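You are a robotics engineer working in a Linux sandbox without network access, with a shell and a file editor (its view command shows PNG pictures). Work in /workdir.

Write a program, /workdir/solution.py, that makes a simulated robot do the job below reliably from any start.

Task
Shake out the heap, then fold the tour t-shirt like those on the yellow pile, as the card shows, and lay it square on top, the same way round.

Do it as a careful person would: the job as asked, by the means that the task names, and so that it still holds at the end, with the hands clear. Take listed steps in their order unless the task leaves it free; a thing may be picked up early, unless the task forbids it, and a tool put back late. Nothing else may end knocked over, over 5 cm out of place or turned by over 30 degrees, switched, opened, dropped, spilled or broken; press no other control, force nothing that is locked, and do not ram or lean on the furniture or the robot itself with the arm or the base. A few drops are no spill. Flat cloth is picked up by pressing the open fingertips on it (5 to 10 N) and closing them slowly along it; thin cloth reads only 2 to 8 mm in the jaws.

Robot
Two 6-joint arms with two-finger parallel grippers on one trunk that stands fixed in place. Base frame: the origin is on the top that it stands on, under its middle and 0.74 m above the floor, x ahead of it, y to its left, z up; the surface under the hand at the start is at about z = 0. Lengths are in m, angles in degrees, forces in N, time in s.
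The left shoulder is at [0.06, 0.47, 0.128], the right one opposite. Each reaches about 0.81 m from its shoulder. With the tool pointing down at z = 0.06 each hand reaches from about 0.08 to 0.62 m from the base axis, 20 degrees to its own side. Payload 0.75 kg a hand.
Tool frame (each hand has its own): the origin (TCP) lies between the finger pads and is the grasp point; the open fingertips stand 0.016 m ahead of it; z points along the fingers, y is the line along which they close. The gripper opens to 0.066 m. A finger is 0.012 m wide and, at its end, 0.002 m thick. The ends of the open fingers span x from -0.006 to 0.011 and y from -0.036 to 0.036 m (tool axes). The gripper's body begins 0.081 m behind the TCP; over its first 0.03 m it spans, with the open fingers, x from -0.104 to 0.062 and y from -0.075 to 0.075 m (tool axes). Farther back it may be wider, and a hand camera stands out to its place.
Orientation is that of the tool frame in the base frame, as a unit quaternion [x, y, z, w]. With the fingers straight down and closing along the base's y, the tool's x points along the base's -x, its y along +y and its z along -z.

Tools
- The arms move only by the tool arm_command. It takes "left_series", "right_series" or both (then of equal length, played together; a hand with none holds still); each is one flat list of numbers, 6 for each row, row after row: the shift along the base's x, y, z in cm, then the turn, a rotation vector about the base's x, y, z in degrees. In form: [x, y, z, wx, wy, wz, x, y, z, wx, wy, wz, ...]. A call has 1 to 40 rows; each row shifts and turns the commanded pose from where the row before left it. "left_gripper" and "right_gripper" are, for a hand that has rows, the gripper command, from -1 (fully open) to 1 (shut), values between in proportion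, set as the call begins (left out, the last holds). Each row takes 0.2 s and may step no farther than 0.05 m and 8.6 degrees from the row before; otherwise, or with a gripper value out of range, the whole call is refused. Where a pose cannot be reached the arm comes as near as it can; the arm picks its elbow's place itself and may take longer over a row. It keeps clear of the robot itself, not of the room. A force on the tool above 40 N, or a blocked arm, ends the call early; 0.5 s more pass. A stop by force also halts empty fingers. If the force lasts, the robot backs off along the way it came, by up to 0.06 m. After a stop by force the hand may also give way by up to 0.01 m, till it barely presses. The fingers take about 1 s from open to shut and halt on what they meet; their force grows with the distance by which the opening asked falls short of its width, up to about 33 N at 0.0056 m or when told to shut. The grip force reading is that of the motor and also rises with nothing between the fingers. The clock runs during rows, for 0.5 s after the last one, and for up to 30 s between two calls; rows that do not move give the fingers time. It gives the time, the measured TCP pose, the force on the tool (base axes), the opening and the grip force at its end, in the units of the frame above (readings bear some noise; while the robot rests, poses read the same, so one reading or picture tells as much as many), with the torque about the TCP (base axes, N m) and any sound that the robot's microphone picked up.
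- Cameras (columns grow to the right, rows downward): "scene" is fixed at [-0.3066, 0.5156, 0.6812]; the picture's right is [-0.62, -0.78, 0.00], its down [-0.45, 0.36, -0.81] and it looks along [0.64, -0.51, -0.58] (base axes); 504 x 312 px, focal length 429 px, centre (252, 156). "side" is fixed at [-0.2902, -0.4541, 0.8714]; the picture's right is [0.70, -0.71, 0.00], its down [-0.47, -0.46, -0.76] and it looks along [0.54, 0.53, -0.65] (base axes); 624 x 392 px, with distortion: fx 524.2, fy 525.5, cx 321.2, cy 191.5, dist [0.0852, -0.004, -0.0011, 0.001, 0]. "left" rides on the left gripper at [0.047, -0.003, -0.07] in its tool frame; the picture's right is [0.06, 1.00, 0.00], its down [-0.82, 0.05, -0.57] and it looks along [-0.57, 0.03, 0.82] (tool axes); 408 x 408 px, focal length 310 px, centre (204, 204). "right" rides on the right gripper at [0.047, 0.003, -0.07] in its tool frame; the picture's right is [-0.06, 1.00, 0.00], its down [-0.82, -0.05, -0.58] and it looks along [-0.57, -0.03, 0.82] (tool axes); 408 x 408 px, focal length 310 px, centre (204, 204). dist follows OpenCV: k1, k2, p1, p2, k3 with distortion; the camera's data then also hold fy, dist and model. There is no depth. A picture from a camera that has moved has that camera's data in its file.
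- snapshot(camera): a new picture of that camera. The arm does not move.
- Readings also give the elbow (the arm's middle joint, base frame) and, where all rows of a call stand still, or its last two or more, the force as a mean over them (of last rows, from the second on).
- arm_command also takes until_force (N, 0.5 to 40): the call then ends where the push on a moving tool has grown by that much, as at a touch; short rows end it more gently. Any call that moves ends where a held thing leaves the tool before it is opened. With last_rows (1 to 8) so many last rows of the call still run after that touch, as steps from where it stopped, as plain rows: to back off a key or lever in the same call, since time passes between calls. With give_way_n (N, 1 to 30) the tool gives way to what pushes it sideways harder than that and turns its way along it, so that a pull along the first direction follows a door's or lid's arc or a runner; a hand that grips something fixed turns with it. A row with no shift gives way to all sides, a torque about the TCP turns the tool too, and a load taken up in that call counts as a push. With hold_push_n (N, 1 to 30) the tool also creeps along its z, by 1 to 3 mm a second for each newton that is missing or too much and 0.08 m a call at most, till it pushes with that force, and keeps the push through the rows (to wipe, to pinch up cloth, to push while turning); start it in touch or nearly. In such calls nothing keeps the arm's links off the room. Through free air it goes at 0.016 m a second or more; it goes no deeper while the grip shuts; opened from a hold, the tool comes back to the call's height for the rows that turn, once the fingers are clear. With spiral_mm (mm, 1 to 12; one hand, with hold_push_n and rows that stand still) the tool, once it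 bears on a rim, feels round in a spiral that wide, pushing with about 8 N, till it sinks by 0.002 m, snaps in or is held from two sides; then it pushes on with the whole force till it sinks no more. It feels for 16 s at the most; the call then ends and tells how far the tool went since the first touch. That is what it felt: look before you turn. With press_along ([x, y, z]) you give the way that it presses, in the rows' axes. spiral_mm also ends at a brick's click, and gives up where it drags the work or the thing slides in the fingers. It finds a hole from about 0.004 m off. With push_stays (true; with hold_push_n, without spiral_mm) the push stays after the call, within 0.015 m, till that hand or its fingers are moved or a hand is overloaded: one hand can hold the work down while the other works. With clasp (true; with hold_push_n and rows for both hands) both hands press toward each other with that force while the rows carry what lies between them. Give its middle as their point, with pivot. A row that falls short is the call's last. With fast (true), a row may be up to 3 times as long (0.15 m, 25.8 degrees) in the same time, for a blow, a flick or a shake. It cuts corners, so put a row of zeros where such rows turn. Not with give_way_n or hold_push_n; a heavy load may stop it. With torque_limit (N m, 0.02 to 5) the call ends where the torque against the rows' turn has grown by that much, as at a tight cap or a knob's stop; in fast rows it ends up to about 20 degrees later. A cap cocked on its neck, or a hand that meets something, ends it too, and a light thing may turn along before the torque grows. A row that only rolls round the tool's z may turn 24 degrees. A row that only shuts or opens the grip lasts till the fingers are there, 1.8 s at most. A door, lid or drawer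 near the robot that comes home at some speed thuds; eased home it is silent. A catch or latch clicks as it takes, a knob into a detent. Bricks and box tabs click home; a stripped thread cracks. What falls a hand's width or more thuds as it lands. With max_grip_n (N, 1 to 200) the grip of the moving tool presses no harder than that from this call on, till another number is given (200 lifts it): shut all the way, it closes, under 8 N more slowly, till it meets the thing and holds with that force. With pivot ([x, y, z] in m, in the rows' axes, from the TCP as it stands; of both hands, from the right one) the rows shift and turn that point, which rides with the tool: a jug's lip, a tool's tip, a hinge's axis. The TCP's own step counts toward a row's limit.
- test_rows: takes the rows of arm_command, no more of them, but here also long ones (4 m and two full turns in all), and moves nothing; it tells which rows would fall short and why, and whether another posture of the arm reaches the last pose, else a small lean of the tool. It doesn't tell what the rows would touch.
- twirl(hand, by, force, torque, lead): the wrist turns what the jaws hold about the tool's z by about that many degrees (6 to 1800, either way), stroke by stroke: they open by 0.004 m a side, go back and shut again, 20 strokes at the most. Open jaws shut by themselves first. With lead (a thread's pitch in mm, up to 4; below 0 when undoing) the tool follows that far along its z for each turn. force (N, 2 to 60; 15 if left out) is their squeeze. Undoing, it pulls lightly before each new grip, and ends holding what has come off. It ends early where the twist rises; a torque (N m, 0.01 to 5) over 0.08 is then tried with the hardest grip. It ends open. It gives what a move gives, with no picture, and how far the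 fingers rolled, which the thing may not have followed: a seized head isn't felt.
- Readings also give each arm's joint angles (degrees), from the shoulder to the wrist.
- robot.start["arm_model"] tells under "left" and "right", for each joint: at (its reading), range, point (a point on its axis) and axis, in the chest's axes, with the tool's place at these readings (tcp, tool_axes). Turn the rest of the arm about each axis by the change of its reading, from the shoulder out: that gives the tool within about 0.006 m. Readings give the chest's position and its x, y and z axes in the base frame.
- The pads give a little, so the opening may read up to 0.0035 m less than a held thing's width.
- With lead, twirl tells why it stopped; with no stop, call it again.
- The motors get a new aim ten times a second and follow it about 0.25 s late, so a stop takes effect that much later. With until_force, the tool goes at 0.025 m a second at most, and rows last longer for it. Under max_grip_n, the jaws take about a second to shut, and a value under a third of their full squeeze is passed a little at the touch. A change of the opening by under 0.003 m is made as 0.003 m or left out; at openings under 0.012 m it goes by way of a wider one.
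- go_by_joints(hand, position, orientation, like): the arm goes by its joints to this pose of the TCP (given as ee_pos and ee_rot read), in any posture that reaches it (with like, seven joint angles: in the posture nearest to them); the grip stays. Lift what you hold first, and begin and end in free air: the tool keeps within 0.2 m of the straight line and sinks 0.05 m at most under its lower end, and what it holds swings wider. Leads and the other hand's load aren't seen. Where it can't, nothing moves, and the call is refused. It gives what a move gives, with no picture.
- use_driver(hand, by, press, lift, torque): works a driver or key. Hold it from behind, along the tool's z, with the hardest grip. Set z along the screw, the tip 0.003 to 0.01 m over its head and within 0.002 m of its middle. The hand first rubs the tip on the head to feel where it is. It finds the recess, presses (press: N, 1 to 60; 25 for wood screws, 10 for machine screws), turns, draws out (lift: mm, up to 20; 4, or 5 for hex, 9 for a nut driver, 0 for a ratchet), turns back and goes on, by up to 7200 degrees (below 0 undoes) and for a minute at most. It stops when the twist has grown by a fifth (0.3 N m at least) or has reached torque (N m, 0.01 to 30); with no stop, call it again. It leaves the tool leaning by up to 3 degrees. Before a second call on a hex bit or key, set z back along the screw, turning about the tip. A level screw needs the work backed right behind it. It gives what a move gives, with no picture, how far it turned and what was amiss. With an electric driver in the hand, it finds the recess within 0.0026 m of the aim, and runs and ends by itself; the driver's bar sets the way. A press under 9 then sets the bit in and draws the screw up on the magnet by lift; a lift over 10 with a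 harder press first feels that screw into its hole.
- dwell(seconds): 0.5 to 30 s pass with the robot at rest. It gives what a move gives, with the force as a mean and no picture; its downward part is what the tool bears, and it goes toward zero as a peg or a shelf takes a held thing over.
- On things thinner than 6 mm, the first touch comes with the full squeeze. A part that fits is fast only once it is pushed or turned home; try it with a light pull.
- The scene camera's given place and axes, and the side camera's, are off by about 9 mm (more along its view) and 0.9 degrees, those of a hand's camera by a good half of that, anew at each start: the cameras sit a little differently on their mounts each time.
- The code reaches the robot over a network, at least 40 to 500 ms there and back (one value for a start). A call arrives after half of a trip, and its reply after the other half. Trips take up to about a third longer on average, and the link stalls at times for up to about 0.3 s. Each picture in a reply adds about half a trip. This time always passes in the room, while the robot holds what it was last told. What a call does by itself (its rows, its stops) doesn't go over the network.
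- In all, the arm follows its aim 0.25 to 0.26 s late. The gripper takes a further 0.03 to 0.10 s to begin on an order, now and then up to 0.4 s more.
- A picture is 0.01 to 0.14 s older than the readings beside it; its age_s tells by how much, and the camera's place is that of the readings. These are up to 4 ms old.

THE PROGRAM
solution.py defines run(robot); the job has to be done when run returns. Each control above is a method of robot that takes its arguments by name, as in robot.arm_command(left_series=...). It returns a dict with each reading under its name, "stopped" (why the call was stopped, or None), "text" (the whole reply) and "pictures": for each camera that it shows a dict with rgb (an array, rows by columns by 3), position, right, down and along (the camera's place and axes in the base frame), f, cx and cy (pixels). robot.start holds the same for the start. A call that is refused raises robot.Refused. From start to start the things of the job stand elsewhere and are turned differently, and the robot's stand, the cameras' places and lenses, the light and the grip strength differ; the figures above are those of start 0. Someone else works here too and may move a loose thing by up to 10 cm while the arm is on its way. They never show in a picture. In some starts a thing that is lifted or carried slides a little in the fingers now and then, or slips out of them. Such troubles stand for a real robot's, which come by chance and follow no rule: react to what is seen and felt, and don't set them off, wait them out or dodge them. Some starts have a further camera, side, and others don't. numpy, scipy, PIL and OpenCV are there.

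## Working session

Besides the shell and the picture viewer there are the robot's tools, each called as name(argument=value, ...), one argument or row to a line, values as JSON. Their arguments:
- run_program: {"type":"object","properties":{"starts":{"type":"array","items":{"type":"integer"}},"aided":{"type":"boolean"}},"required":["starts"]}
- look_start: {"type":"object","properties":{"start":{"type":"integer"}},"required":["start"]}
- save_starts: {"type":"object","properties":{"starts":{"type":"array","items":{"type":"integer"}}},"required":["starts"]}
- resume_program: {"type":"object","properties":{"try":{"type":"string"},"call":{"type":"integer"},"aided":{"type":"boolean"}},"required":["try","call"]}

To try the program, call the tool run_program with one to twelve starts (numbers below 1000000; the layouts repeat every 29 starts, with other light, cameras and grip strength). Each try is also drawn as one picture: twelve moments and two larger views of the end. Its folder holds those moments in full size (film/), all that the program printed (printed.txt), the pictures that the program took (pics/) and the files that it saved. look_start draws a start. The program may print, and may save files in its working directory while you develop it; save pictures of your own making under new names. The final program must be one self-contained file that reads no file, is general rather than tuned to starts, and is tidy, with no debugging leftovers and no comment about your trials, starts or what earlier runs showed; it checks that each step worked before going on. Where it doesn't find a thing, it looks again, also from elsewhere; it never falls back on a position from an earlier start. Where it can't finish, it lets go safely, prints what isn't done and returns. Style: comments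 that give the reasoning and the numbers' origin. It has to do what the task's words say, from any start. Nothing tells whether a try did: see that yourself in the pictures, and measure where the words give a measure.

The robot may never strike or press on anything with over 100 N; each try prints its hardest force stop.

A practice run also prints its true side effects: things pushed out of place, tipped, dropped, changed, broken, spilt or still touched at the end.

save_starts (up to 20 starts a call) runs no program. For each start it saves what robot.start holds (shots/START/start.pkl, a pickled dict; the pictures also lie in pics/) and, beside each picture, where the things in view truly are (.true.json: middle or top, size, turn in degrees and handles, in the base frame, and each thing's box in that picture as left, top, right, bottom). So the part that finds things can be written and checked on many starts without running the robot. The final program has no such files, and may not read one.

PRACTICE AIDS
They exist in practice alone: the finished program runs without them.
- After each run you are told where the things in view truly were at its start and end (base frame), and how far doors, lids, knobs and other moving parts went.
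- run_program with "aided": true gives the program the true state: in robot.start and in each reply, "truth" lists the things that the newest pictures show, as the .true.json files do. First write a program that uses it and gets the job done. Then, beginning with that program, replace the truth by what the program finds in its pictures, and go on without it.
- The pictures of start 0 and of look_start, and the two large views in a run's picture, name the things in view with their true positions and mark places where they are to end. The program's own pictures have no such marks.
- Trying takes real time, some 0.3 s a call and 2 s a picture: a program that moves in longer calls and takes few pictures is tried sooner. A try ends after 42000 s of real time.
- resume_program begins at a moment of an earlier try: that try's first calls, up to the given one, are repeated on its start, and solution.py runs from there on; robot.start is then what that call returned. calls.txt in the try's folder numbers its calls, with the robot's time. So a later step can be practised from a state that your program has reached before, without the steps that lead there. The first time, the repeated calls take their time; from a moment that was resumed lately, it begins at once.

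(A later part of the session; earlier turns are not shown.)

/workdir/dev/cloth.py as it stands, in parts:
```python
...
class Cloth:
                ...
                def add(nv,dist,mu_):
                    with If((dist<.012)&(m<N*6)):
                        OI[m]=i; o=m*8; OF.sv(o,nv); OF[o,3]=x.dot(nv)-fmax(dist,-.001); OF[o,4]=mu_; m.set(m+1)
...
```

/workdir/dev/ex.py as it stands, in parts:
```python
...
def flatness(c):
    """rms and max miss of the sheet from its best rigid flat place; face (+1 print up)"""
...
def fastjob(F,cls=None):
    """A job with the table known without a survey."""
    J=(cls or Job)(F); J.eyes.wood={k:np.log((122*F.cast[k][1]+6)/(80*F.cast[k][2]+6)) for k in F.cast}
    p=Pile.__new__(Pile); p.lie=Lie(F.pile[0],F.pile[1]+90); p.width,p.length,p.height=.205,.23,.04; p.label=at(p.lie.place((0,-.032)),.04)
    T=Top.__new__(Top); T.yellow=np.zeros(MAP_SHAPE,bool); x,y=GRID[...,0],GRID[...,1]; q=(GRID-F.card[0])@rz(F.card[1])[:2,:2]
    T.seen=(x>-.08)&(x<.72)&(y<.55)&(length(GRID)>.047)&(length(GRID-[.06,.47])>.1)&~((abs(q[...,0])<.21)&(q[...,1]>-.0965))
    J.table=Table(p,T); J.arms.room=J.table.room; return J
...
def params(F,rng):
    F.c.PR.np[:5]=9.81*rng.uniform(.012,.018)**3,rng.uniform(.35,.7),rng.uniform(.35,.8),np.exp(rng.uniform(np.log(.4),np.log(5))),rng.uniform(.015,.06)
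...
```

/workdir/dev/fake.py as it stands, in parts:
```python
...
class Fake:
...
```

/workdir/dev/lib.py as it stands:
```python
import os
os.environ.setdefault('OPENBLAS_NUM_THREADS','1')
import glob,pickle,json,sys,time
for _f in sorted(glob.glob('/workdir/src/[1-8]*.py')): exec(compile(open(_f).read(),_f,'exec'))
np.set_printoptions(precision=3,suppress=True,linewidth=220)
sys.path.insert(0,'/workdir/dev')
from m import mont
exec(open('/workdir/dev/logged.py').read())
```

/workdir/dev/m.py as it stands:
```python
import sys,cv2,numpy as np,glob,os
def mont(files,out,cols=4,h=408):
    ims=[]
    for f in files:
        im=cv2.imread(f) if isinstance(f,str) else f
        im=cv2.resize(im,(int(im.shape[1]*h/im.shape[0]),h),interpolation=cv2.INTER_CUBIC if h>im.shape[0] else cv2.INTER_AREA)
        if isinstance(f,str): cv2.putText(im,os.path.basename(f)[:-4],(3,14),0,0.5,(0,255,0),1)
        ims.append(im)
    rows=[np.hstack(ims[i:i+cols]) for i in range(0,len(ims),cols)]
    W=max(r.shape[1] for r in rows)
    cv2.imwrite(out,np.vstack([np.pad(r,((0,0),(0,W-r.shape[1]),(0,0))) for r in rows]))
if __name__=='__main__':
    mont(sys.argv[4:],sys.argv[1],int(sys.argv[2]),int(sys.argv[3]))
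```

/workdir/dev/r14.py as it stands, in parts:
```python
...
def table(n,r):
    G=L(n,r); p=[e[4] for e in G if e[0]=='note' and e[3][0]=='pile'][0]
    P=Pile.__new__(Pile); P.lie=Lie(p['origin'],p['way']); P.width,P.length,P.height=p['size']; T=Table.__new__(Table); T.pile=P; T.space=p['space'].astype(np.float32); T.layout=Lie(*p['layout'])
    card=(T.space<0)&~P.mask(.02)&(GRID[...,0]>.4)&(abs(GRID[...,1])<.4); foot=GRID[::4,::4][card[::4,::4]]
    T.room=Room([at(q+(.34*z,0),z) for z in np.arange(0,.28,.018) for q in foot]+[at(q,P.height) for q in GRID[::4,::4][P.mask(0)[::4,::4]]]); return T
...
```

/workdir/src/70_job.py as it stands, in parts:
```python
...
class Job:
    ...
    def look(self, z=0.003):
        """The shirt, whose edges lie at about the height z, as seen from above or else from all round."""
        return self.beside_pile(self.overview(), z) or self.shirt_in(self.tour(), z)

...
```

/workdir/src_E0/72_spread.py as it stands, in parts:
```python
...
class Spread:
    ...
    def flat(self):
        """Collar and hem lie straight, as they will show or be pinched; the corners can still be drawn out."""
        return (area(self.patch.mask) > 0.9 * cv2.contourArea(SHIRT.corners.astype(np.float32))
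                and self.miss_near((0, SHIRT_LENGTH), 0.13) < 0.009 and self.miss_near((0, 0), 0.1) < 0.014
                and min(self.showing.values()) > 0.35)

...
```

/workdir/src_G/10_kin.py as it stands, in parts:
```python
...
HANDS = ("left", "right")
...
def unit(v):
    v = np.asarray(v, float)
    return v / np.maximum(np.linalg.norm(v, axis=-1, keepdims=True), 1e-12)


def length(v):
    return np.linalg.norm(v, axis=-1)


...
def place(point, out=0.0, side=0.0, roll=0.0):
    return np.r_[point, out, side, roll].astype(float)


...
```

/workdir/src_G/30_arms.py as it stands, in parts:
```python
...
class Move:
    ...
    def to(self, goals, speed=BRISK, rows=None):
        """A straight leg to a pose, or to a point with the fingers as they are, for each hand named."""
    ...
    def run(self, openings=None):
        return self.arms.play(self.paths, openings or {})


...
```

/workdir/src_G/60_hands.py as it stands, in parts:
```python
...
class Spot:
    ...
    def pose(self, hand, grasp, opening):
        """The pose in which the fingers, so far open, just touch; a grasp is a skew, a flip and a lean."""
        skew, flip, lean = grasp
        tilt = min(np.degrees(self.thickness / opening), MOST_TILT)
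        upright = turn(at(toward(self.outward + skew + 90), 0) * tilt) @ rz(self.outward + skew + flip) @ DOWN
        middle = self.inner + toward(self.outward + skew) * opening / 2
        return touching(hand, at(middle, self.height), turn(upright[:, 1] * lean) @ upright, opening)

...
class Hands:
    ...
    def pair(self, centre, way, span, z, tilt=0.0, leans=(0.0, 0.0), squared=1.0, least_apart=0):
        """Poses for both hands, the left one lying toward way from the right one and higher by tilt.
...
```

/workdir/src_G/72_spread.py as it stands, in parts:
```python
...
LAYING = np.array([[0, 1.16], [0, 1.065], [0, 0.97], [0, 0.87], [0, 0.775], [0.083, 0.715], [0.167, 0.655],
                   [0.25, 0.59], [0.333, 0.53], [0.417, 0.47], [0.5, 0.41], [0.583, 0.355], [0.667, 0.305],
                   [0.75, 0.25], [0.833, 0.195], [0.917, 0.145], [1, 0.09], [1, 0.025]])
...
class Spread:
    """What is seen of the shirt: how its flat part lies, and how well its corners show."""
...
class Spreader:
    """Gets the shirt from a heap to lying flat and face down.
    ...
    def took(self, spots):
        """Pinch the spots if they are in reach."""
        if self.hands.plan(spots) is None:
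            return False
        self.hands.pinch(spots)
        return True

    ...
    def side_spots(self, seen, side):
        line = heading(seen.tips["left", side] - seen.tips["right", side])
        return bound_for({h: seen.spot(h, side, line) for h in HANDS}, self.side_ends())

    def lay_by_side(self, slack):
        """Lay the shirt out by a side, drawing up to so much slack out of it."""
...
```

```bash
cd /workdir/dev; cat cloth.py; cat lay.py | head -60; cat fake.py | head -90; cat tryB.py; grep -n "LANES" go[C-F].py | cut -c1-400
```

```text
"""Stand-in two-layer shirt (PBD, small steps)."""
import numpy as np, cv2
from scipy.spatial import Delaunay
from jit import *
# half pattern: u across, v from hem
PAT=dict(W=.168,L=.472,pit=.285,low=(.218,.272),tip=(.271,.365),sh=(.165,.437),neck=.063,front=.05,back=.015,print_v=.318)
def inpoly(P,pts):
    c=P.astype(np.float32)*1000
    return np.array([cv2.pointPolygonTest(c,(float(x*1000),float(y*1000)),True) for x,y in pts])/1000
def make_mesh(p=PAT,s=.018,layers=2):
    def seg(*k,ends=True):
        o=[]
        for a,b in zip(k,k[1:]):
            a,b=np.array(a),np.array(b); n=max(1,round(np.linalg.norm(b-a)/s)); o+=[a+(b-a)*i/n for i in range(n)]
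        o.append(np.array(k[-1])); return np.array(o if ends else o[1:-1])
    m=lambda a:a[::-1]*[-1,1]
    side=seg((p['W'],0),(p['W'],p['pit']),p['low']); cuff=seg(p['low'],p['tip'],ends=False); top=seg(p['tip'],p['sh'],(p['neck'],p['L'])); hem=seg((-p['W'],0),(p['W'],0),ends=False)
    uv=[];face=[];idx={};T=[];TF=[]
    for f,dep in ((1,p['front']),(-1,p['back'])) if layers==2 else ((1,p['back']),):
        n=round((2*p['neck']+dep)/s); t=np.pi*np.arange(1,n)/n
        neck=np.c_[p['neck']*np.cos(t),p['L']-dep*np.sin(t)] if f>0 else np.c_[np.linspace(1,-1,n+1)[1:-1]*p['neck'],p['L']-dep*np.sin(t)]
        parts=[(side,0),(cuff,f),(top,0),(neck,f),(m(top),0),(m(cuff),f),(m(side),0),(hem,f)]
        B=np.vstack([a for a,_ in parts]); fb=np.concatenate([[k]*len(a) for a,k in parts])
        g=np.array([((i+.5*(j%2))*s,j*s*.866) for j in range(1,40) for i in range(-20,20)]); g=g[inpoly(B,g)>.55*s]
        P=np.vstack([B,g]); ff=np.r_[fb,[f]*len(g)]
        for it in range(8):
            tri=Delaunay(P).simplices; tri=tri[inpoly(B,P[tri].mean(1))>1e-4]
            if it<7:
                S=np.zeros_like(P);C=np.zeros(len(P))
                for k in range(3): np.add.at(S,tri[:,k],P[tri].mean(1)); np.add.at(C,tri[:,k],1)
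                P[len(B):]=(S/C[:,None])[len(B):]
        a,b=P[tri[:,1]]-P[tri[:,0]],P[tri[:,2]]-P[tri[:,0]]; fl=(a[:,0]*b[:,1]-a[:,1]*b[:,0])*f<0; tri[fl]=tri[fl][:,::-1]
        ids=[]
        for q,k in zip(P,ff):
            key=(round(q[0],5),round(q[1],5),k)
            if key not in idx: idx[key]=len(uv); uv.append(q); face.append(k)
            ids.append(idx[key])
        T.append(np.array(ids)[tri]); TF+=[f]*len(tri)
    return np.array(uv),np.array(face),np.vstack(T),np.array(TF)
class Cloth:
    DT=1/1500; SUB=6
    def __init__(s,pat=PAT,c=.016,mu=.5,mut=.5,drag=1.5,h=.003,res=.015,layers=1):
        s.pat=pat; uv,face,T,TF=make_mesh(pat,res,layers); s.layers=layers; s.uv,s.face,s.T,s.TF=uv,face,T,TF; N=s.N=len(uv); s.h=h
        E={}
        for t,f in zip(T,TF):
            for k in range(3): E.setdefault((min(t[k],t[k-1]),max(t[k],t[k-1])),[]).append((t[k-2],f))
        Q=np.zeros((N,N)); cr=lambda a,b:abs(a[0]*b[1]-a[1]*b[0]); cot=lambda a,b:a@b/cr(a,b)
        for (a,b),o in E.items():
            if len(o)==2 and o[0][1]==o[1][1]:
                cc,d=o[0][0],o[1][0]; e0,e1,e2,e3,e4=uv[b]-uv[a],uv[cc]-uv[a],uv[d]-uv[a],uv[cc]-uv[b],uv[d]-uv[b]
                c1,c2,c3,c4=cot(e0,e1),cot(e0,e2),cot(-e0,e3),cot(-e0,e4); K=np.array([c3+c4,c1+c2,-c1-c3,-c2-c4]); ix=[a,b,cc,d]
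                Q[np.ix_(ix,ix)]+=np.outer(K,K)/((cr(e0,e1)+cr(e0,e2))/2)
        s.area=sum(cr(uv[t[1]]-uv[t[0]],uv[t[2]]-uv[t[0]])/2 for t in T); Q/=s.area/N
        qi,qj=np.nonzero(abs(Q)>1e-6); QP=arr(np.searchsorted(qi,np.arange(N+1))); QJ=arr(qj*3); QV=arr(Q[qi,qj])
        ed=np.array(list(E)); col=np.zeros(len(ed),int); used=[set() for _ in range(N)]
        for k,(a,b) in enumerate(ed):
            col[k]=min(set(range(30))-used[a]-used[b]); used[a].add(col[k]); used[b].add(col[k])
        ed=s.ed=ed[np.argsort(col,kind='stable')]; NE=len(ed); EA,EB=arr(ed[:,0]*3),arr(ed[:,1]*3); s.el=np.linalg.norm(uv[ed[:,0]]-uv[ed[:,1]],axis=1); EL=arr(s.el)
        X,P,V,A,NR,N0=[Arr((N,3)) for _ in range(6)]; TS=arr(np.repeat(TF*1.,3)); s.X,s.V=X,V; UV=arr(np.c_[uv,face*1.]); TT=arr(T*3); NT=len(T)
        MC=30000; CI=Arr((MC,4),'i'); CF=Arr((MC,10)); NC=s.NC=Arr(6,'i'); EP=Arr(300000,'i'); EM=Arr((NE,3)); EN=Arr(NE,'i'); H=Arr(1<<15,'i'); NX=Arr(N*3,'i'); ST=Arr(N*3,'i')
        PI=s.PI=Arr((200,4),'i'); PF=s.PF=Arr((200,12)); OB=s.OB=Arr((24,8)); BOX=s.BOX=Arr(8); PR=s.PR=arr(np.array([9.81*c**3,mu,mut,drag,.03,0.]))
        GH=s.GH=Arr((N,3)); OI=Arr(N*6,'i'); OF=Arr((N*6,8)); dt=s.DT; TB=dt*s.SUB; cell=.02
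        cl=lambda x:toint((x+2.)*(1/cell))
        def pairs():
            ce=lambda x:toint((x+2.)*(1/(res+.006))); n=ivar(0)
            with For(0,1<<15) as i: H[i]=-1
            with For(0,NE) as e:
                ia,ib=EA[e],EB[e]; x=(X.v(ia)+X.v(ib))*.5; EM.sv(e*3,x); c0=[ce(x[k]) for k in range(3)]
                with For(c0[0]-1,c0[0]+2) as i:
                  with For(c0[1]-1,c0[1]+2) as j:
                    kxy=(i&31)*1024+(j&31)*32
                    with For(c0[2]-1,c0[2]+2) as z:
                      nx=ivar(H[kxy+(z&31)])
                      with For(0,999) as it:
                        with If(nx<0): it.set(999)
                        skip(nx<0); p=ivar(nx); nx.set(EN[p]); r=EM.v(p*3)-x; skip(r.dot(r)>(res+.003)**2); ic,id_=EA[p],EB[p]
                        skip((ia==ic)|(ia==id_)|(ib==ic)|(ib==id_)|(n>149990)); EP[n*2]=e; EP[n*2,1]=p; n.set(n+1)
                k=(c0[0]&31)*1024+(c0[1]&31)*32+(c0[2]&31); EN[e]=H[k]; H[k]=e
            NC[4]=n
        def broad():
            with For(0,1<<15) as i: H[i]=-1
            with For(0,N*3,3) as i:
                x=X.v(i); k=(cl(x[0])&31)*1024+(cl(x[1])&31)*32+(cl(x[2])&31); NX[i]=H[k]; H[k]=i; NR.sv(i,Vec(0,0,0))
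            n=ivar(0)
            with For(0,NT*3,3) as t:
                ia,ib,ic=TT[t],TT[t,1],TT[t,2]; a,b,c_=X.v(ia),X.v(ib),X.v(ic); e1,e2=b-a,c_-a; nn=e1.cross(e2); i2=1/(nn.dot(nn)+1e-16); nu=nn*sqrt(i2)
                for j in(ia,ib,ic): NR.sv(j,NR.v(j)+nu)
                g1=e2.cross(nn)*i2; g2=nn.cross(e1)*i2; vt=(V.v(ia)+V.v(ib)+V.v(ic))*(1/3); mg=h+.002+fmin(sqrt(vt.dot(vt))*TB,.005)
                lo=[cl(fmin(fmin(a[k],b[k]),c_[k])-mg) for k in range(3)]; hi=[cl(fmax(fmax(a[k],b[k]),c_[k])+mg)+1 for k in range(3)]
                skip((hi[0]-lo[0]>6)|(hi[1]-lo[1]>6)|(hi[2]-lo[2]>6))
                with For(lo[0],hi[0]) as x:
                  with For(lo[1],hi[1]) as y:
                    kxy=(x&31)*1024+(y&31)*32
                    with For(lo[2],hi[2]) as z:
                      nx=ivar(H[kxy+(z&31)])
                      with For(0,999) as it:
                        with If(nx<0): it.set(999)
                        skip(nx<0); p=ivar(nx); nx.set(NX[p]); r=X.v(p)-a; u=r.dot(g1); v=r.dot(g2); w=1-u-v; d=r.dot(nu)
                        skip(fmin(fmin(fmin(u,v),w)+.12,mg-fabs(d))<0); skip((p==ia)|(p==ib)|(p==ic)|(n>=MC))
                        u=fmax(u,0);v=fmax(v,0);w=fmax(w,0); k=1/(u+v+w); u=u*k;v=v*k;w=w*k
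                        q=r-e1*u-e2*v; ql=sqrt(q.dot(q))+1e-9; skip(ql>mg)
                        q=q*(1/ql); o=n*4; CI[o]=p;CI[o,1]=ia;CI[o,2]=ib;CI[o,3]=ic; o=n*10; CF.sv(o,q); CF[o,3]=1.; CF.sv(o,Vec(-w,-u,-v),4); CF[o,7]=1/(1+u*u+v*v+w*w)
                        CF[o,8]=h; n.set(n+1)
            with For(0,NC[4]*2,2) as e:
                e1,e2=EP[e],EP[e,1]; ia,ib,ic,id_=EA[e1],EB[e1],EA[e2],EB[e2]; a,c_=X.v(ia),X.v(ic); d1,d2,r=X.v(ib)-a,X.v(id_)-c_,a-c_
                aa,bb,ee,cc,ff=d1.dot(d1),d1.dot(d2),d2.dot(d2),d1.dot(r),d2.dot(r); den=1/(aa*ee-bb*bb+1e-12); u=(bb*ff-cc*ee)*den; v=(aa*ff-bb*cc)*den
                skip(fmin(fmin(u,1-u),fmin(v,1-v))<-.05); q=r+d1*u-d2*v; ql=sqrt(q.dot(q))+1e-9; skip((ql>h+.003)|(n>=MC))
                o=n*4; CI[o]=ia;CI[o,1]=ib;CI[o,2]=ic;CI[o,3]=id_; o=n*10; CF.sv(o,q*(1/ql)); CF[o,3]=1-u; CF.sv(o,Vec(u,v-1,-v),4); CF[o,7]=1/(2-2*u*(1-u)-2*v*(1-v)); CF[o,8]=h*.8; n.set(n+1)
            NC[0]=n; m=ivar(0)
            with For(0,N*3,3) as i:
                x=X.v(i); v=V.v(i); nr=NR.v(i); nr=nr*(1/sqrt(nr.dot(nr)+1e-6)); N0.sv(i,nr); vn=v.dot(nr); A.sv(i,nr*(vn*(fabs(vn)+.1)*PR[3]*-1.)+Vec(0,0,-9.81)-v*.3)
                def add(nv,dist,mu_):
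                    with If((dist<.012)&(m<N*6)):
                        OI[m]=i; o=m*8; OF.sv(o,nv); OF[o,3]=x.dot(nv)-fmax(dist,-.001); OF[o,4]=mu_; m.set(m+1)
                add(Vec(0,0,1),x[2]-h/2,PR[2])
                with For(0,NC[2]*8,8) as o:
                    r=x-OB.v(o); ax=OB.v(o,3); r=r-ax*clamp(r.dot(ax)*OB[o,7],0,1); d=sqrt(r.dot(r))+1e-9; add(r*(1/d),d-OB[o,6],.3)
                rx_,ry_=x[0]-BOX[0],x[1]-BOX[1]; lu,lv=rx_*BOX[2]+ry_*BOX[3],ry_*BOX[2]-rx_*BOX[3]
                du,dv,dz=lu-clamp(lu,-BOX[4],BOX[4]),lv-clamp(lv,-BOX[5],BOX[5]),fmax(x[2]-BOX[6],1e-5); d=sqrt(du*du+dv*dv+dz*dz)
                add(Vec(du*BOX[2]-dv*BOX[3],du*BOX[3]+dv*BOX[2],dz)*(1/d),d-.012-h/2,PR[1])
            NC[3]=m
        AB=Arr((N,3))
        def bend():
            with For(0,N) as i:
                f=Vec(0,0,0).var()
                with For(QP[i],QP[i,1]) as k: f.set(f+X.v(QJ[k])*QV[k])
                j=i*3; AB.sv(j,A.v(j)-f*PR[0])
        def sub():
            with For(0,N*3) as i:
                x=X[i]; P[i]=x; X[i]=x+(V[i]+AB[i]*dt)*dt
            with For(0,NE) as e:
                a,b=EA[e],EB[e]; xa,xb=X.v(a),X.v(b); d=xb-xa; k=1-EL[e]/sqrt(d.dot(d)+1e-12); d=d*(fmax(k,k*.15)*.5); X.sv(a,xa+d); X.sv(b,xb-d)
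            with For(0,NC[1]) as e:
                o=e*4; ix=[PI[o,k] for k in range(3)]; o=e*12; w=PF.v(o); tg=PF.v(o,3)+PF.v(o,6); PF.sv(o,tg,3)
                d=(tg-X.v(ix[0])*w[0]-X.v(ix[1])*w[1]-X.v(ix[2])*w[2]); d=d*(fmin(1,.003/sqrt(d.dot(d)+1e-12))/w.dot(w))
                for k in range(3): X.sv(ix[k],X.v(ix[k])+d*w[k])
            with For(0,NC[0]) as e:
                o=e*4; ix=[CI[o,k] for k in range(4)]; o=e*10; nv=CF.v(o); w=[CF[o,3+k] for k in range(4)]; xs=[X.v(j) for j in ix]
                r=xs[0]*w[0]+xs[1]*w[1]+xs[2]*w[2]+xs[3]*w[3]; pen=CF[o,8]-r.dot(nv); skip(pen<0)
                dv=r-(P.v(ix[0])*w[0]+P.v(ix[1])*w[1]+P.v(ix[2])*w[2]+P.v(ix[3])*w[3]); dn=dv.dot(nv); dv=dv-nv*dn
                pen=fmin(pen,fmax(-dn,0)+pen*pen*(.15/h)); d=(nv*pen-dv*fmin(1,PR[1]*pen/sqrt(dv.dot(dv)+1e-18)))*CF[o,7]
                for k in range(4): X.sv(ix[k],xs[k]+d*w[k])
            with For(0,NC[3]) as e:
                i=OI[e]; o=e*8; x=X.v(i); nv=OF.v(o); pen=OF[o,3]-x.dot(nv); skip(pen<0)
                dv=x-P.v(i); dn=dv.dot(nv); dv=dv-nv*dn; pen=fmin(pen,fmax(-dn,0)+1e-4); X.sv(i,x+nv*pen-dv*fmin(1,OF[o,4]*pen/sqrt(dv.dot(dv)+1e-18)))
            with For(0,N*3) as i: V[i]=clamp((X[i]-P[i])*(1/dt),-3,3)
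        def damp():
            with For(0,NE) as e:
                a,b=EA[e],EB[e]; va,vb=V.v(a),V.v(b); d=(vb-va)*PR[4]; V.sv(a,va+d); V.sv(b,vb-d)
        kp=kernel(pairs); s.nb=0; kb,k1,k2,k3=kernel(broad),kernel(bend),kernel(sub),kernel(damp)
        def block():
            if s.nb%3==0: kp()
            kb(); s.nb+=1
            for _ in range(s.SUB//2): k1();k2();k2()
            k3()
        s.block=block; BOX.np[:]=[9,9,1,0,.1,.1,.03,0]
        near=lambda q:int(np.argmin(np.linalg.norm(uv-q,axis=1)+abs(face)))
        s.corners=[near((-pat['W'],0)),near((pat['W'],0)),near(pat['tip']),near((-pat['tip'][0],pat['tip'][1]))]; s.neckv=[near((k*pat['neck'],pat['L'])) for k in(-1,1)]
        s.flat()
    @property
    def x(s): return s.X.np
    def flat(s,hem=(.28,-.03),phi=90,up=1):
        a=np.array([np.cos(np.radians(phi)),np.sin(np.radians(phi))]); r=np.array([a[1],-a[0]])*up
        s.x[:,:2]=hem+s.uv[:,:1]*r+s.uv[:,1:]*a; s.x[:,2]=s.h*(1.1+.55*s.face*up); s.V.np[:]=0
    def pins(s,tri,w,now,to,n):
        k=len(tri); s.NC.np[1]=k
        if k: s.PI.np[:k,:3]=s.T[tri]*3; s.PF.np[:k,:3]=w; s.PF.np[:k,3:6]=now; s.PF.np[:k,6:9]=(to-now)/(n*s.SUB)
    def run(s,n):
        for _ in range(n): s.block()
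    def cast(s,a,b):
        """triangles that the segment a-b crosses: index, weights, share of the way"""
        t=s.x[s.T].astype(float); d=b-a; e1,e2=t[:,1]-t[:,0],t[:,2]-t[:,0]; p=np.cross(d,e2); det=(e1*p).sum(1)+1e-18; r=a-t[:,0]
        u=(r*p).sum(1)/det; q=np.cross(r,e1); v=q@d/det; k=(e2*q).sum(1)/det; ok=np.nonzero((u>=0)&(v>=0)&(u+v<=1)&(k>=0)&(k<=1))[0]
        return ok,np.c_[1-u-v,u,v][ok],k[ok]
    def crossings(s):
        from scipy.spatial import cKDTree
        x=s.x.astype(float); L=cKDTree(x[s.ed].mean(1)).sparse_distance_matrix(cKDTree(x[s.T].mean(1)),.02,output_type='ndarray'); e,T=s.ed[L['i']],s.T[L['j']]
        ok=~(e[:,:,None]==T[:,None]).any((1,2)); e,t=x[e[ok]],x[T[ok]]; d=e[:,1]-e[:,0]; e1,e2=t[:,1]-t[:,0],t[:,2]-t[:,0]; p=np.cross(d,e2); det=(e1*p).sum(1)+1e-18; r=e[:,0]-t[:,0]
        u=(r*p).sum(1)/det; q=np.cross(r,e1); v=(q*d).sum(1)/det; k=(e2*q).sum(1)/det
        hit=(u>0)&(v>0)&(u+v<1)&(k>0)&(k<1); s.hit=np.r_[s.ed[L['i']][ok][hit].ravel(),T[ok][hit].ravel()]; return int(hit.sum())
def make_raster(W,H,MV=12000,MT=16000):
    VX=Arr((MV,3)); TR=Arr((MT,3),'i'); NN=Arr(4,'i'); Z=Arr(W*H); ID=Arr(W*H,'i'); BU=Arr(W*H); BV=Arr(W*H); SZ=Arr(2)
    @kernel
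    def k():
        with For(0,NN[0]) as t:
            o=t*3; a,b,c=VX.v(TR[o]),VX.v(TR[o,1]),VX.v(TR[o,2]); skip(fmin(fmin(a[2],b[2]),c[2])<=0)
            e1,e2=b-a,c-a; det=e1[0]*e2[1]-e1[1]*e2[0]; skip(fabs(det)<1e-6); det=1/det
            lo=[toint(clamp(fmin(fmin(a[j],b[j]),c[j])+.999,0,SZ[j])) for j in(0,1)]; hi=[toint(clamp(fmax(fmax(a[j],b[j]),c[j])+1,0,SZ[j])) for j in(0,1)]
            with For(lo[1],hi[1]) as y:
                ry=tofloat(y)-a[1]; row=y*NN[1]
                with For(lo[0],hi[0]) as x:
                    rx=tofloat(x)-a[0]; u=(rx*e2[1]-ry*e2[0])*det; v=(ry*e1[0]-rx*e1[1])*det; skip(fmin(fmin(u,v),1-u-v)<-1e-5)
                    z=a[2]+e1[2]*u+e2[2]*v; p=row+x; skip(z<Z[p]); Z[p]=z; ID[p]=t; BU[p]=u*b[2]/z; BV[p]=v*c[2]/z
    def raster(px,iz,T,w,h):
        VX.np[:len(px),:2]=px; VX.np[:len(px),2]=iz; TR.np[:len(T)]=T*3; NN.np[:2]=len(T),w; SZ.np[:]=w,h; Z.np[:w*h]=0; ID.np[:w*h]=-1; k()
        return [a.np[:w*h].reshape(h,w).copy() for a in(ID,BU,BV,Z)]
    return raster
raster=make_raster(1300,900)
def normals(x,T):
    n=np.cross(x[T[:,1]]-x[T[:,0]],x[T[:,2]]-x[T[:,0]]); return n/(np.linalg.norm(n,axis=1,keepdims=True)+1e-12)
def quick(c,R=np.array([[0,-1,0],[-1,0,0],[0,0,-1.]]),centre=(.3,.15,0),sc=450,size=300):
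    p=(c.x-centre)@R.T; ID,u,v,z=raster(p[:,:2]*sc+size/2,100-p[:,2],c.T,size,size); n=normals(c.x,c.T)@R.T
    sh=.35+.65*abs(n@np.array([.35,.35,.87])); col=np.where((c.TF>0)[:,None],[40,190,250],[90,220,170])*sh[:,None]; col[n[:,2]>0]=col[n[:,2]>0]*[3,.5,.5]
    im=np.where((ID>=0)[...,None],col[ID].clip(0,255),60).astype(np.uint8)
    for k,i in enumerate(c.corners): cv2.circle(im,tuple((p[i,:2]*sc+size/2).astype(int).tolist()),3,(0,0,255) if k<2 else (255,255,255),-1)
    return im
if __name__=='__main__':
    import time; from m import mont
    import sys; c=Cloth(**eval('dict(%s)'%sys.argv[1])); print(c.N,len(c.T),c.area); ims=[]; S=np.array([[0,-1,0],[0,0,-1],[1.,0,0]])
    def show(): ims.extend([quick(c),quick(c,S,(.3,.15,.3))]); print(c.NC.np,c.crossings(),abs(c.V.np).max(),c.x[:,2].max(),time.time()-t0)
    t0=time.time(); c.run(125); show()
    def carry(p,way):
        tri,w,_=c.cast(np.r_[p,1],np.r_[p,-1]); now=(c.x[c.T[tri]]*w[...,None]).sum(1)
        for d,T in way:
            n=int(T*250); c.pins(tri,w,now,now+d,n); c.run(n); now=now+d
        c.NC.np[1]=0
    carry((.3,.2),[((0,0,.45),1.2),((0,0,0),1)]); show(); c.run(400); show()
    carry(c.x[c.corners[0],:2]*.93+c.x[:,:2].mean(0)*.07,[((0,0,.6),1.5)]+[((0,.1,0),.2),((0,-.1,0),.2)]*3+[((0,0,0),1)]); show(); c.run(400); show()
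    c.flat(); carry((.42,0.),[((-.04,0,.03),.5),((-.04,0,-.025),.5)]); c.run(200); show()
    mont(ims,'/workdir/view/a.jpg',4,300)
from fake import things
from rl import *
half=np.array([(0,0),(.168,0),(.168,.285),(.218,.272),(.271,.365),(.165,.437),(.063,.472),(0,.46)]); O=np.vstack([half,half[::-1]*[-1,1]])
O=np.vstack([np.linspace(a,b,8) for a,b in zip(O,O[1:])])-[0,.25]
def boxd(P,c,yaw,h): q=abs((P-c)@rz(yaw)[:2,:2])-h; return length(np.maximum(q,0))+np.minimum(q.max(-1),0)
for n in range(29):
    th={}
    for f in sorted(glob.glob(f'/workdir/shots/{n}/pics/*.true.json')):
        for t in json.load(open(f))['things']:
            if not(t['name'].startswith('folded') and t['centre'][2]<.02): th[t['name']]=t
    for f in glob.glob(f'/workdir/runs/007_start{n}/log.pkl'):
        for e in read_log(f):
            if e[0]!='note':
                for t in e[4].get('truth') or []:
                    if t['name']=='folding card': th[t['name']]=t
    if 'folding card' not in th or n==22: continue
    k,p=th['folding card'],th['folded tour t-shirt']; C=np.stack(np.meshgrid(np.arange(.1,.5,.005),np.arange(.05,.35,.005)),-1).reshape(-1,1,2); o=[]
    for phi in (0,20,40,50,60,70,80,90,100,120,180,220,240,270,300,330):
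        P=C+O@rz(phi-90)[:2,:2].T
        d=np.minimum.reduce([boxd(P,k['centre'][:2],k['yaw'],[.21,.0965]),boxd(P,p['centre'][:2],p['yaw'],[.105,.12]),length(P)-.047,length(P-[.06,.47])-.10,.55-P[...,1],P[...,0]+.08]).min(1)
        o.append('%4.0f'%(d.max()*1e3))
    R=rz(k['yaw'])[:2,:2]; cs=np.array(k['centre'][:2])+np.array([[-.21,-.0965],[.21,-.0965]])@R.T
    print('%2d'%n,*o,cs.round(2).ravel(),np.round(p['centre'][:2],2),p['yaw']+90)
"""Fake robot round the stand-in cloth."""
from lib import *
from cloth import Cloth,raster,normals,PAT
from scipy.spatial.transform import Slerp
class Refused(Exception): pass
def box(c,R,h):
    v=np.array([[i,j,k] for i in(-1,1) for j in(-1,1) for k in(-1,1)])*h@R.T+c
    return v,np.array([[0,1,3],[0,3,2],[4,6,7],[4,7,5],[0,4,5],[0,5,1],[2,3,7],[2,7,6],[0,2,6],[0,6,4],[1,5,7],[1,7,3]])
def rod(a,b,r):
    z=unit(b-a); x=unit(np.cross(z,[.3,.1,1.01])); return box((a+b)/2,np.c_[x,np.cross(z,x),z],[r,r,length(b-a)/2])
def things(n):
    d={}
    for f in sorted(glob.glob(f'/workdir/shots/{n}/pics/*.true.json')):
        for t in json.load(open(f))['things']:
            k=t['name']
            if k not in d or (k.startswith('folded') and t['centre'][2]>d[k]['centre'][2]): d[k]=t
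    r=np.random.default_rng(n)
    if 'folding card' not in d: d['folding card']=dict(name='folding card',centre=[r.uniform(.59,.64),r.uniform(-.13,.06),.133] if n!=22 else [-.4,0,.133],yaw=r.uniform(-100,-80))
    return d
def segdist(a,b,c,d):
    t=np.linspace(0,1,7)[:,None]; p=a+(b-a)*t; r=p-c; e=d-c; return length(r-np.clip(r@e/(e@e+1e-12),0,1)[:,None]*e).min()
class Fake:
    Refused=Refused
    def __init__(s,n,seed=0,aided=True,side=True,film=False,flat=None,miss=0,**kw):
        s.rng=rng=np.random.default_rng(seed*100+n); s.st=st=pickle.load(open(f'/workdir/shots/{n}/start.pkl','rb')); s.th=things(n); s.aided=aided; s.miss=miss
        s.c=c=kw.get("cloth") or Cloth(**kw); s.t=0; s.lat=.15; s.warn={}; s.grabs=[]; s.film=[] if film else None; s.tf=0
        p=s.th['folded tour t-shirt']; s.pile=np.array(p['centre'][:2]),p['yaw']; k=s.th['folding card']; s.card=np.array(k['centre'][:2]),k['yaw']
        c.BOX.np[:7]=[*s.pile[0],*toward(p['yaw'])[:2],.10-.012,.115-.012,.04-.012]
        s.cmd={h:(np.array(st[h+'_ee_pos']),Rotation.from_quat(st[h+'_ee_rot']).as_matrix()) for h in HANDS}
        s.q={h:joints(h,*s.cmd[h]) for h in HANDS}; s.hist={h:[s.q[h]]*8 for h in HANDS}; s.w={h:.066 for h in HANDS}; s.wt=dict(s.w); s.pin={h:None for h in HANDS}; s.f={h:0 for h in HANDS}
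        s.now={h:links(h,s.q[h]) for h in HANDS}
        g=cv2.resize(rng.normal(size=(60,700)).astype(np.float32),(1400,1400),interpolation=cv2.INTER_CUBIC); s.woodtex=1+.035*g.T
        s.cast={k:np.exp(rng.normal(size=3)*.03)*rng.uniform(.8,1.15) for k in('left','right','scene','side')}
        s.cams=[k for k in st['pictures'] if side or k!='side']
        if flat is not None: c.flat(*flat); c.run(30)
        else:
            hc=np.array(s.th['tour t-shirt']['centre'][:2]); c.flat((0,0),rng.uniform(0,360),rng.choice([-1,1])); i=rng.integers(len(c.T)); c.x[:,:2]+=hc-c.x[c.T[i],:2].mean(0); bx=c.BOX.np[0]; c.BOX.np[0]=9
            tri,w,_=c.cast(np.r_[hc,1],np.r_[hc,-1]); now=(c.x[c.T[tri]]*w[...,None]).sum(1)
            for d,T in(((0,0,.55),1),((0,0,0),1.),((0,0,-.43),.8)):
                m=int(T*250); c.pins(tri,w,now,now+d,m); c.run(m); now=now+d
            c.NC.np[1]=0; c.run(150); c.x[:,:2]+=hc-c.x[:,:2].mean(0); c.BOX.np[0]=bx
        s.start=s.reply(); s.start['pictures']={k:s.picture(k) for k in s.cams}
    def truth(s):
        c=s.c; x=c.x.astype(float); m=np.zeros((400,400),np.uint8)
        for t in np.round((x[c.T][...,:2]-x[:,:2].mean(0))*500+200).astype(np.int32): cv2.fillConvexPoly(m,t,1)
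        return [dict(name='tour t-shirt',centre=x.mean(0).tolist(),top_z=x[:,2].max(),own_corners=x[c.corners].tolist(),neck=x[c.neckv].mean(0).tolist(),lies_open=m.sum()*4e-6/(c.area/c.layers))]+[s.th[k] for k in('folded tour t-shirt','folding card')]
    def reply(s):
        r={'time_s':round(s.t,1),'stopped':None,'text':'','pictures':{},'left_joint angles':[0]*7,'right_joint angles':[0]*7}
        for h in HANDS:
            _,_,p,R=s.now[h]; r[h+'_ee_pos']=p.tolist(); r[h+'_ee_rot']=Rotation.from_matrix(R).as_quat().tolist(); r[h+'_force']=[0,0,s.f[h]]
            r[h+'_width']=max(s.w[h],0 if s.pin[h] is None else .002); r[h+'_gripper_force']=25. if s.w[h]<.001 else 0.
        if s.aided: r['truth']=s.truth()
        return r
    def note(s,k,v):
        if v>s.warn.get(k,(0,))[0]: s.warn[k]=(round(float(v),3),round(s.t,1))
    def caps(s,h):
        e,w,p,R=s.now[h]; L=lambda *v:p+R@v
        return [(SHOULDER[h],e,.04),(e,w,.035),(w,L(0,0,-.11),.04),(L(0,-.055,-.1),L(0,.055,-.1),.022),(L(.045,0,-.075),L(-.085,0,-.1),.02),(L(0,0,-.07),L(0,0,-.01),.012)]
    def check(s):
        C={h:s.caps(h) for h in HANDS}; R=rz(s.card[1])
        for h in HANDS:
            for i,(a,b,r) in enumerate(C[h]):
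                if i: s.note(h+' post',r+.025-segdist(a,b,np.zeros(3),UP)); s.note(h+' table',r-min(a[2],b[2]))
                if i>2: s.note(h+' own base',r+.07-segdist(a,b,SHOULDER[h]*[1,1,0],SHOULDER[h]))
                p=(np.linspace(a,b,4)-at(s.card[0],0))@R; d=np.c_[abs(p[:,0])-.21,(abs(p[:,1])-.0965*(1-p[:,2]/.265))*.94,p[:,2]-.265]; s.note(h+' card',r-length(np.maximum(d,0)).min())
        for a,b,r in C['left'][1:]:
            for c,d,q in C['right'][1:]: s.note('arms',r+q-segdist(a,b,c,d))
    def grab(s,h):
        _,_,p,R=s.now[h]; w=s.w[h]; c=s.c; got=[]
        for x in(-.003,.007):
            for y in(-1,1): got.append(c.cast(p+R@[x,y*w/2,-.03],p+R@[x,y*w/2,TIP+.003])[:2])
            got.append(c.cast(p+R@[x,-w/2,.006],p+R@[x,w/2,.006])[:2])
        if sum(len(g[0]) for g in got)==0 or p[2]<.03:
            for x in(-.003,.007):
                for y in np.linspace(0,1,8)[::-1]:
                    g=[c.cast(p+R@[x,k*y*w/2,-.03],p+R@[x,k*y*w/2,TIP+.003])[:2] for k in(-1,1)]
                    if sum(len(a[0]) for a in g):
                        if y<1: got+=g
                        break
        tri=np.concatenate([g[0] for g in got])[:60]; W=np.vstack([g[1] for g in got])[:60]
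        if len(tri):
            u=(c.uv[c.T[tri]]*W[...,None]).sum(1); from scipy.cluster.hierarchy import fclusterdata
            g=fclusterdata(np.vstack([u,u[:1]]),.06,'distance')[:-1]; s.grabs.append('%s%s'%(h[0].upper(),''.join('(%d,%d)'%tuple(u[g==k].mean(0)*100) for k in set(g))))
        if len(tri) and s.rng.random()>=s.miss: s.pin[h]=[tri,W,((c.x[c.T[tri]]*W[...,None]).sum(1)-p)@R,w]
    def pinpos(s,h):
        tri,W,l,w0=s.pin[h]; _,_,p,R=s.now[h]; k=s.w[h]/w0; k2=.15+.85*k
        q=np.c_[l[:,0],l[:,1]*k2,TIP-.002+(l[:,2]-TIP+.002)*(.7+.3*k)]@R.T+p; q[:,2]=np.maximum(q[:,2],.002); return q
    def step(s,aim=None):
        c=s.c; old={h:s.pinpos(h) for h in HANDS if s.pin[h]}
        for h in HANDS:
# tryB.py gofile "[starts]" : the dev runner on the stand-in
from ex import *
import lib
def one(n):
    exec(open(sys.argv[1]).read(),vars(lib)); F=Fake(n%29,n//29); params(F,np.random.default_rng(n)); R=Logged(F,'/tmp/f%d.pkl'%n); vars(lib).update(lib.LANES.get(n,{})); lib.BOTH_HALVES=0; lib.JOB_SECONDS=200; lib.WIDTH_SLACK=.06; lib.SIZE_SLACK=.06
    try: lib.job(R)
    except Exception: R.note('error',text=traceback.format_exc())
    print(n,F.warn,flush=True)
with mp.Pool(2,maxtasksperchild=1) as p: p.map(one,eval(sys.argv[2]),1)
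goC.py:7:LANES={0:{**PF},28:{**PD,**NC},21:{**PE,**SC},11:{**PE,'FOLD_LEAN':20,**SC},8:{**PF,**NC,'BUNDLE_BITE':.032},18:{**PD,'STILL_CLOSE':True,'HEM_SHORT':.028},
goC.py:71:    R=Logged(robot); R.until=time.time()+140*60; V=LANES[int(os.getcwd().split('start')[-1].split('_')[0])]; globals().update(V); R.note('variant',V=V)
goD.py:3:LANES={0:{**LO,**F_},28:{**A_,**LO,**SS},21:{**A_,'HEM_SWEEP':None,**HI,**F_},11:{'HEM_END':.04,**HI,**SS},8:{**A_,'HEM_END':.04,**S0,**F_},18:{'ACROSS':0,'HEM_SWEEP':(.035,.015),**S0,**SS},
goD.py:70:    R=Logged(robot); R.until=time.time()+140*60; V=LANES.get(int(os.getcwd().split('start')[-1].split('_')[0]),{}); globals().update(V); R.note('variant',V=V)
goE.py:2:LANES={29:{},57:W_,34:LO,36:{**W_,**LO},39:{},41:W_,42:LO,43:{**W_,**LO},45:{},46:W_,49:LO,54:{**W_,**LO}}
goE.py:74:    R=Logged(robot); R.until=time.time()+165*60; V=LANES.get(int(os.getcwd().split('start')[-1].split('_')[0]),{}); globals().update(V); R.note('variant',V=V)
goF.py:2:LANES={58:{},59:B_,60:A_,61:{**A_,**B_},62:{},64:B_,67:{},73:B_,77:A_,82:{**A_,**B_},84:{},85:B_}
goF.py:84:    R=Logged(robot); R.until=time.time()+200*60; V=LANES.get(int(os.getcwd().split('start')[-1].split('_')[0]),{}); globals().update(V); R.note('variant',V=V)
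```

```bash
cd /workdir/dev; cat ex.py | cut -c1-260 | head -30; grep -n "^LO\|^W_\|LO=" goE.py | cut -c1-200
```

```text
"""Experiment helpers on the stand-in."""
from fake import *
from cloth import quick
import traceback,multiprocessing as mp
Calibration.fit=lambda s,P:(999,0)
def flatness(c):
    """rms and max miss of the sheet from its best rigid flat place; face (+1 print up)"""
    x=c.x.astype(float); best=None
    for up in (1,-1):
        u=c.uv*[up,1]; w=np.ones(c.N)
        for _ in range(8):
            mu,mx=np.average(u,0,w),np.average(x[:,:2],0,w); H=((u-mu)*w[:,None]).T@(x[:,:2]-mx); a=np.degrees(np.arctan2(H[0,1]-H[1,0],H[0,0]+H[1,1]))
            L=Lie(mx-rz(a)[:2,:2]@mu,a+90); d=length(L.place(u)-x[:,:2]); w=1/(1+(d/.01)**2)
        if best is None or w.sum()>best[0]: best=(w.sum(),(d>.015).mean(),d.max(),up,L)
    return best[1:]
def shot(F,txt,size=230):
    im=quick(F.c,centre=(.27,.15,0),sc=size*1.35,size=size); cv2.putText(im,txt,(2,12),0,.42,(255,255,255),1); return im
def fastjob(F,cls=None):
    """A job with the table known without a survey."""
    J=(cls or Job)(F); J.eyes.wood={k:np.log((122*F.cast[k][1]+6)/(80*F.cast[k][2]+6)) for k in F.cast}
    p=Pile.__new__(Pile); p.lie=Lie(F.pile[0],F.pile[1]+90); p.width,p.length,p.height=.205,.23,.04; p.label=at(p.lie.place((0,-.032)),.04)
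    T=Top.__new__(Top); T.yellow=np.zeros(MAP_SHAPE,bool); x,y=GRID[...,0],GRID[...,1]; q=(GRID-F.card[0])@rz(F.card[1])[:2,:2]
    T.seen=(x>-.08)&(x<.72)&(y<.55)&(length(GRID)>.047)&(length(GRID-[.06,.47])>.1)&~((abs(q[...,0])<.21)&(q[...,1]>-.0965))
    J.table=Table(p,T); J.arms.room=J.table.room; return J
def pool(fn,args,cols,size=230,out='a'):
    def show(r): mont([i for o in r for i in o],'/workdir/view/%s.jpg'%out,cols,size)
    with mp.Pool(2,maxtasksperchild=4) as p: r=p.map(fn,args,1)
    show(r); return r
import copy
def freeze(F,J):
1:W_={'HEM_END':.03,'HEM_GRIP':.032}; LO={'STACK_END':.022}
```

```bash
cd /workdir/dev; tail -n +31 ex.py | cut -c1-260; cat > x5.py <<'E'
# stand-in: same-side lays with different tilt laws
from ex import *
import lib
def lay(self,span,depth,first,last,squared):
    move=self.arms.move(); T,pw,turnk=lib.V
    for k,(made,height) in enumerate(LAYING):
        turned=min(made*(turnk-(turnk-1)*made),1)
        x,y,way=np.add(first,np.subtract(last,first)*(made,made,turned))
        tilt=T*min(height/pw,1)
        move.to(self.hands.pair(np.array([x,y]),way,span,height*depth,tilt,squared=squared),rows=1 if k else 5)
    move.run(); self.laid=[self.arms.pose[h][:2] for h in HANDS]
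Spreader.lay=lay
def one(a):
    V,seed=a; lib.V=V; rng=np.random.default_rng(seed); F=Fake([1,6,13,0,7,16][seed%6],seed,flat=((.3,0),90,-1)); params(F,rng); J=fastjob(F); lo=J.table.layout; c=F.c
    c.flat(lo.origin,lo.way,-1); uv=c.uv*[-1,1]
    if seed%2:   # hem tucked under at the far corner
        n=unit(np.array([.5,-1.])); d=(uv-[.168,0])@n+.022; m=d>0; q=uv.copy(); q[m]-=2*d[m,None]*n; c.x[:,:2]=lo.place(q); c.x[:,2]=np.where(m,.0016,.0016+.004*np.exp(-(d/.05)**2))
    c.run(40); S=Spreader(J); out=[]
    try:
      for k in range(2):
        seen=Spread(J.look()); S.took(S.side_spots(seen,1)); S.lay_by_side(.03); c.run(60)
        bad,mx,up,L=flatness(c); e=length(L.place(c.uv*[up,1])-c.x[:,:2]); C=c.corners
        out.append([bad*100,*(e[C]*1e3),e[c.neckv].max()*1e3])
    except Exception as x: print(repr(x))
    return V,seed,out
if __name__=='__main__':
    Vs=eval(sys.argv[1]); t=time.time()
    with mp.Pool(2,maxtasksperchild=4) as p: r=p.map(one,[(V,s) for V in Vs for s in range(int(sys.argv[2]))],1)
    for V in Vs:
        a=np.array([o for v,s,out in r if v==V for o in out]); print(V,len(a),'bad%%, far hem, near hem, near sleeve, far sleeve, neck: mean',a.mean(0).round(),'>30:',(a[:,1:]>30).mean(0).round(2))
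    print(time.time()-t)
E
timeout 550 python3 x5.py "[(.075,1,2.5),(.12,1,2.5),(.12,.7,2.5)]" 6
```

```text
    c=F.c; memo={id(c):c,id(F.st):F.st,id(F.woodtex):F.woodtex,id(J.table):J.table,id(J.arms.room):J.arms.room,id(F.start):F.start}
    return copy.deepcopy((F,J),memo),c.x.copy(),c.V.np.copy(),c.BOX.np.copy(),c.PR.np.copy()
def thaw(S):
    (F,J),x,v,b,p=S; (F,J),*_=freeze(F,J); F.c.x[:]=x; F.c.V.np[:]=v; F.c.BOX.np[:]=b; F.c.PR.np[:]=p; F.c.nb=0; return F,J
def params(F,rng):
    F.c.PR.np[:5]=9.81*rng.uniform(.012,.018)**3,rng.uniform(.35,.7),rng.uniform(.35,.8),np.exp(rng.uniform(np.log(.4),np.log(5))),rng.uniform(.015,.06)
OUT={'H':-45,'S':13}
def key(lie,kind,side,inset):
    uv=(HEM if kind=='H' else SLEEVE)-toward(OUT[kind])*inset; d=toward(OUT[kind])*[side,1]
    return lie.place(uv*[side,1]),heading(lie.axes@d)
def es(fn,x0,sig,gens,pop,reps,tag):
    """fn((x,seed)) -> cost"""
    rng=np.random.default_rng(1); x=np.array(x0,float); s=np.array(sig,float); s0=s.copy()
    with mp.Pool(2) as p:
        for g in range(gens):
            Z=rng.normal(size=(pop//2,len(x))); Z=np.vstack([Z,-Z,0*Z[:1]]); X=x+Z*s
            C=np.reshape(p.map(fn,[(y,g*reps+r) for y in X for r in range(reps)],reps),(len(X),reps)).mean(1); k=np.argsort(C)[:pop//3]; w=np.log(len(k)+.5)-np.log(np.arange(1,len(k)+1)); w/=w.sum()
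            x=x+(w@Z[k])*s; s=np.maximum(s*np.sqrt(.8+.2*(w@Z[k]**2)),.25*s0)
            print(g,'mean %.3f med %.3f best %.3f'%(C[-1],np.median(C),C.min()),x.round(3).tolist(),flush=True)
(0.075, 1, 2.5) 12 bad%%, far hem, near hem, near sleeve, far sleeve, neck: mean [0. 8. 4. 7. 2. 1.] >30: [0.08 0.   0.   0.   0.  ]
(0.12, 1, 2.5) 12 bad%%, far hem, near hem, near sleeve, far sleeve, neck: mean [0. 4. 5. 2. 2. 1.] >30: [0.08 0.08 0.   0.   0.  ]
(0.12, 0.7, 2.5) 12 bad%%, far hem, near hem, near sleeve, far sleeve, neck: mean [2. 4. 2. 4. 3. 8.] >30: [0.   0.   0.   0.   0.08]
78.70222568511963
```

```bash
cd /workdir/dev; cat > x6.py <<'E'
from x5 import *
import x5
def P2(F,rng):
    F.par=(rng.uniform(.009,.028),rng.uniform(.3,1.2),rng.uniform(.15,1.1),np.exp(rng.uniform(np.log(.03),np.log(5))),np.exp(rng.uniform(np.log(.003),np.log(.06)))); x5.par=F.par
    F.c.PR.np[:5]=9.81*F.par[0]**3,*F.par[1:]
x5.params=P2
def two(s): o=x5.one(((.075,1,2.5),s)); return x5.par,s,o[2]
if __name__=='__main__':
    with mp.Pool(2,maxtasksperchild=4) as p: r=p.map(two,range(100,190),1)
    pickle.dump(r,open('/tmp/x6.pkl','wb'))
    for par,s,o in sorted(r):
        if not o or np.max(np.array(o)[:,2:])>25: print(np.round(par,3),s%2,np.round(o).astype(int).tolist())
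E
timeout 570 python3 x6.py
```

```text
[0.009 1.138 0.895 0.166 0.023] 0 [[0, 16, 7, 12, 16, 10], [22, 30, 2, 32, 17, 62]]
[0.009 1.148 0.213 4.492 0.004] 0 [[7, 1, 28, 28, 27, 86], [36, 3, 108, 88, 31, 26]]
[0.009 0.825 0.986 1.18  0.033] 0 [[0, 20, 7, 14, 15, 13], [24, 2, 3, 57, 38, 70]]
[0.009 0.397 0.765 4.089 0.03 ] 0 [[2, 16, 4, 29, 16, 43], [1, 27, 28, 7, 27, 30]]
[0.01  0.489 0.434 3.156 0.008] 1 [[1, 22, 2, 29, 1, 1], [1, 1, 1, 29, 22, 1]]
[0.01  0.51  0.763 1.927 0.003] 0 [[0, 18, 3, 5, 15, 2], [9, 24, 3, 2, 28, 28]]
[0.011 0.535 0.36  1.312 0.012] 1 [[2, 1, 1, 29, 23, 67], [0, 1, 28, 1, 1, 1]]
[0.011 1.06  0.909 0.033 0.004] 0 [[0, 2, 2, 2, 14, 1], [1, 16, 1, 2, 32, 1]]
[0.011 0.363 0.261 0.201 0.037] 0 [[3, 1, 1, 51, 1, 1], [2, 41, 78, 1, 1, 1]]
[0.012 0.304 0.242 0.044 0.006] 0 [[20, 1, 3, 74, 9, 111], [23, 3, 7, 19, 12, 128]]
[0.012 1.024 0.858 2.739 0.037] 0 [[0, 2, 2, 2, 2, 1], [4, 1, 2, 1, 7, 91]]
[0.012 0.452 0.631 0.87  0.03 ] 1 [[1, 32, 2, 4, 2, 2], [1, 54, 1, 28, 1, 1]]
[0.012 0.587 0.601 0.138 0.032] 0 [[0, 2, 2, 2, 1, 1], [8, 1, 2, 1, 5, 119]]
[0.013 0.535 0.197 0.472 0.015] 0 [[25, 3, 39, 123, 8, 64], [0, 1, 0, 1, 1, 0]]
[0.013 0.783 0.493 0.215 0.008] 1 [[0, 2, 2, 3, 1, 1], [0, 2, 27, 2, 2, 2]]
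[0.014 1.076 0.524 0.082 0.008] 1 [[7, 2, 3, 2, 5, 111], [0, 2, 27, 2, 2, 1]]
[0.015 0.502 0.323 2.445 0.039] 1 [[0, 1, 2, 28, 2, 1], [0, 1, 1, 28, 2, 1]]
[0.02  0.774 0.221 0.037 0.004] 1 [[7, 1, 1, 223, 2, 2], [0, 1, 0, 1, 1, 1]]
[0.02  0.894 0.344 0.083 0.045] 0 [[2, 2, 106, 2, 2, 1], [2, 2, 105, 2, 2, 1]]
```

```bash
cd /workdir/dev; ls ../runs/024_start88/film | head -14; head -c 600 ../runs/024_start88/calls.txt; python3 -c "
from PIL import Image; import glob
print(Image.open(sorted(glob.glob('/workdir/runs/024_start88/film/*.*g'))[0]).size)"
```

```text
00_0s.png
01_20s.png
02_65s.png
03_88s.png
04_116s.png
05_158s.png
06_225s.png
07_281s.png
08_353s.png
09_444s.png
10_586s.png
11_683s.png
1 1.0 s arm_command
2 1.1 s snapshot
3 1.1 s snapshot
4 2.4 s arm_command
5 2.4 s snapshot
6 2.5 s snapshot
7 3.9 s arm_command
8 4.0 s snapshot
9 4.0 s snapshot
10 5.8 s arm_command
11 5.8 s snapshot
12 5.9 s snapshot
13 7.4 s arm_command
14 7.5 s snapshot
15 7.6 s snapshot
16 8.8 s arm_command
17 8.8 s snapshot
18 8.9 s snapshot
19 9.0 s snapshot
20 9.1 s snapshot
21 13.1 s arm_command
22 13.2 s snapshot
23 14.2 s arm_command
24 14.2 s snapshot
25 15.9 s arm_command
26 16.0 s snapshot
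27 16.1 s snapshot
28 16.4 s test_rows
29 16.6 s test_rows
30 20.0 s arm_command
31 22.9 s arm_command
32 30(640, 400)
```

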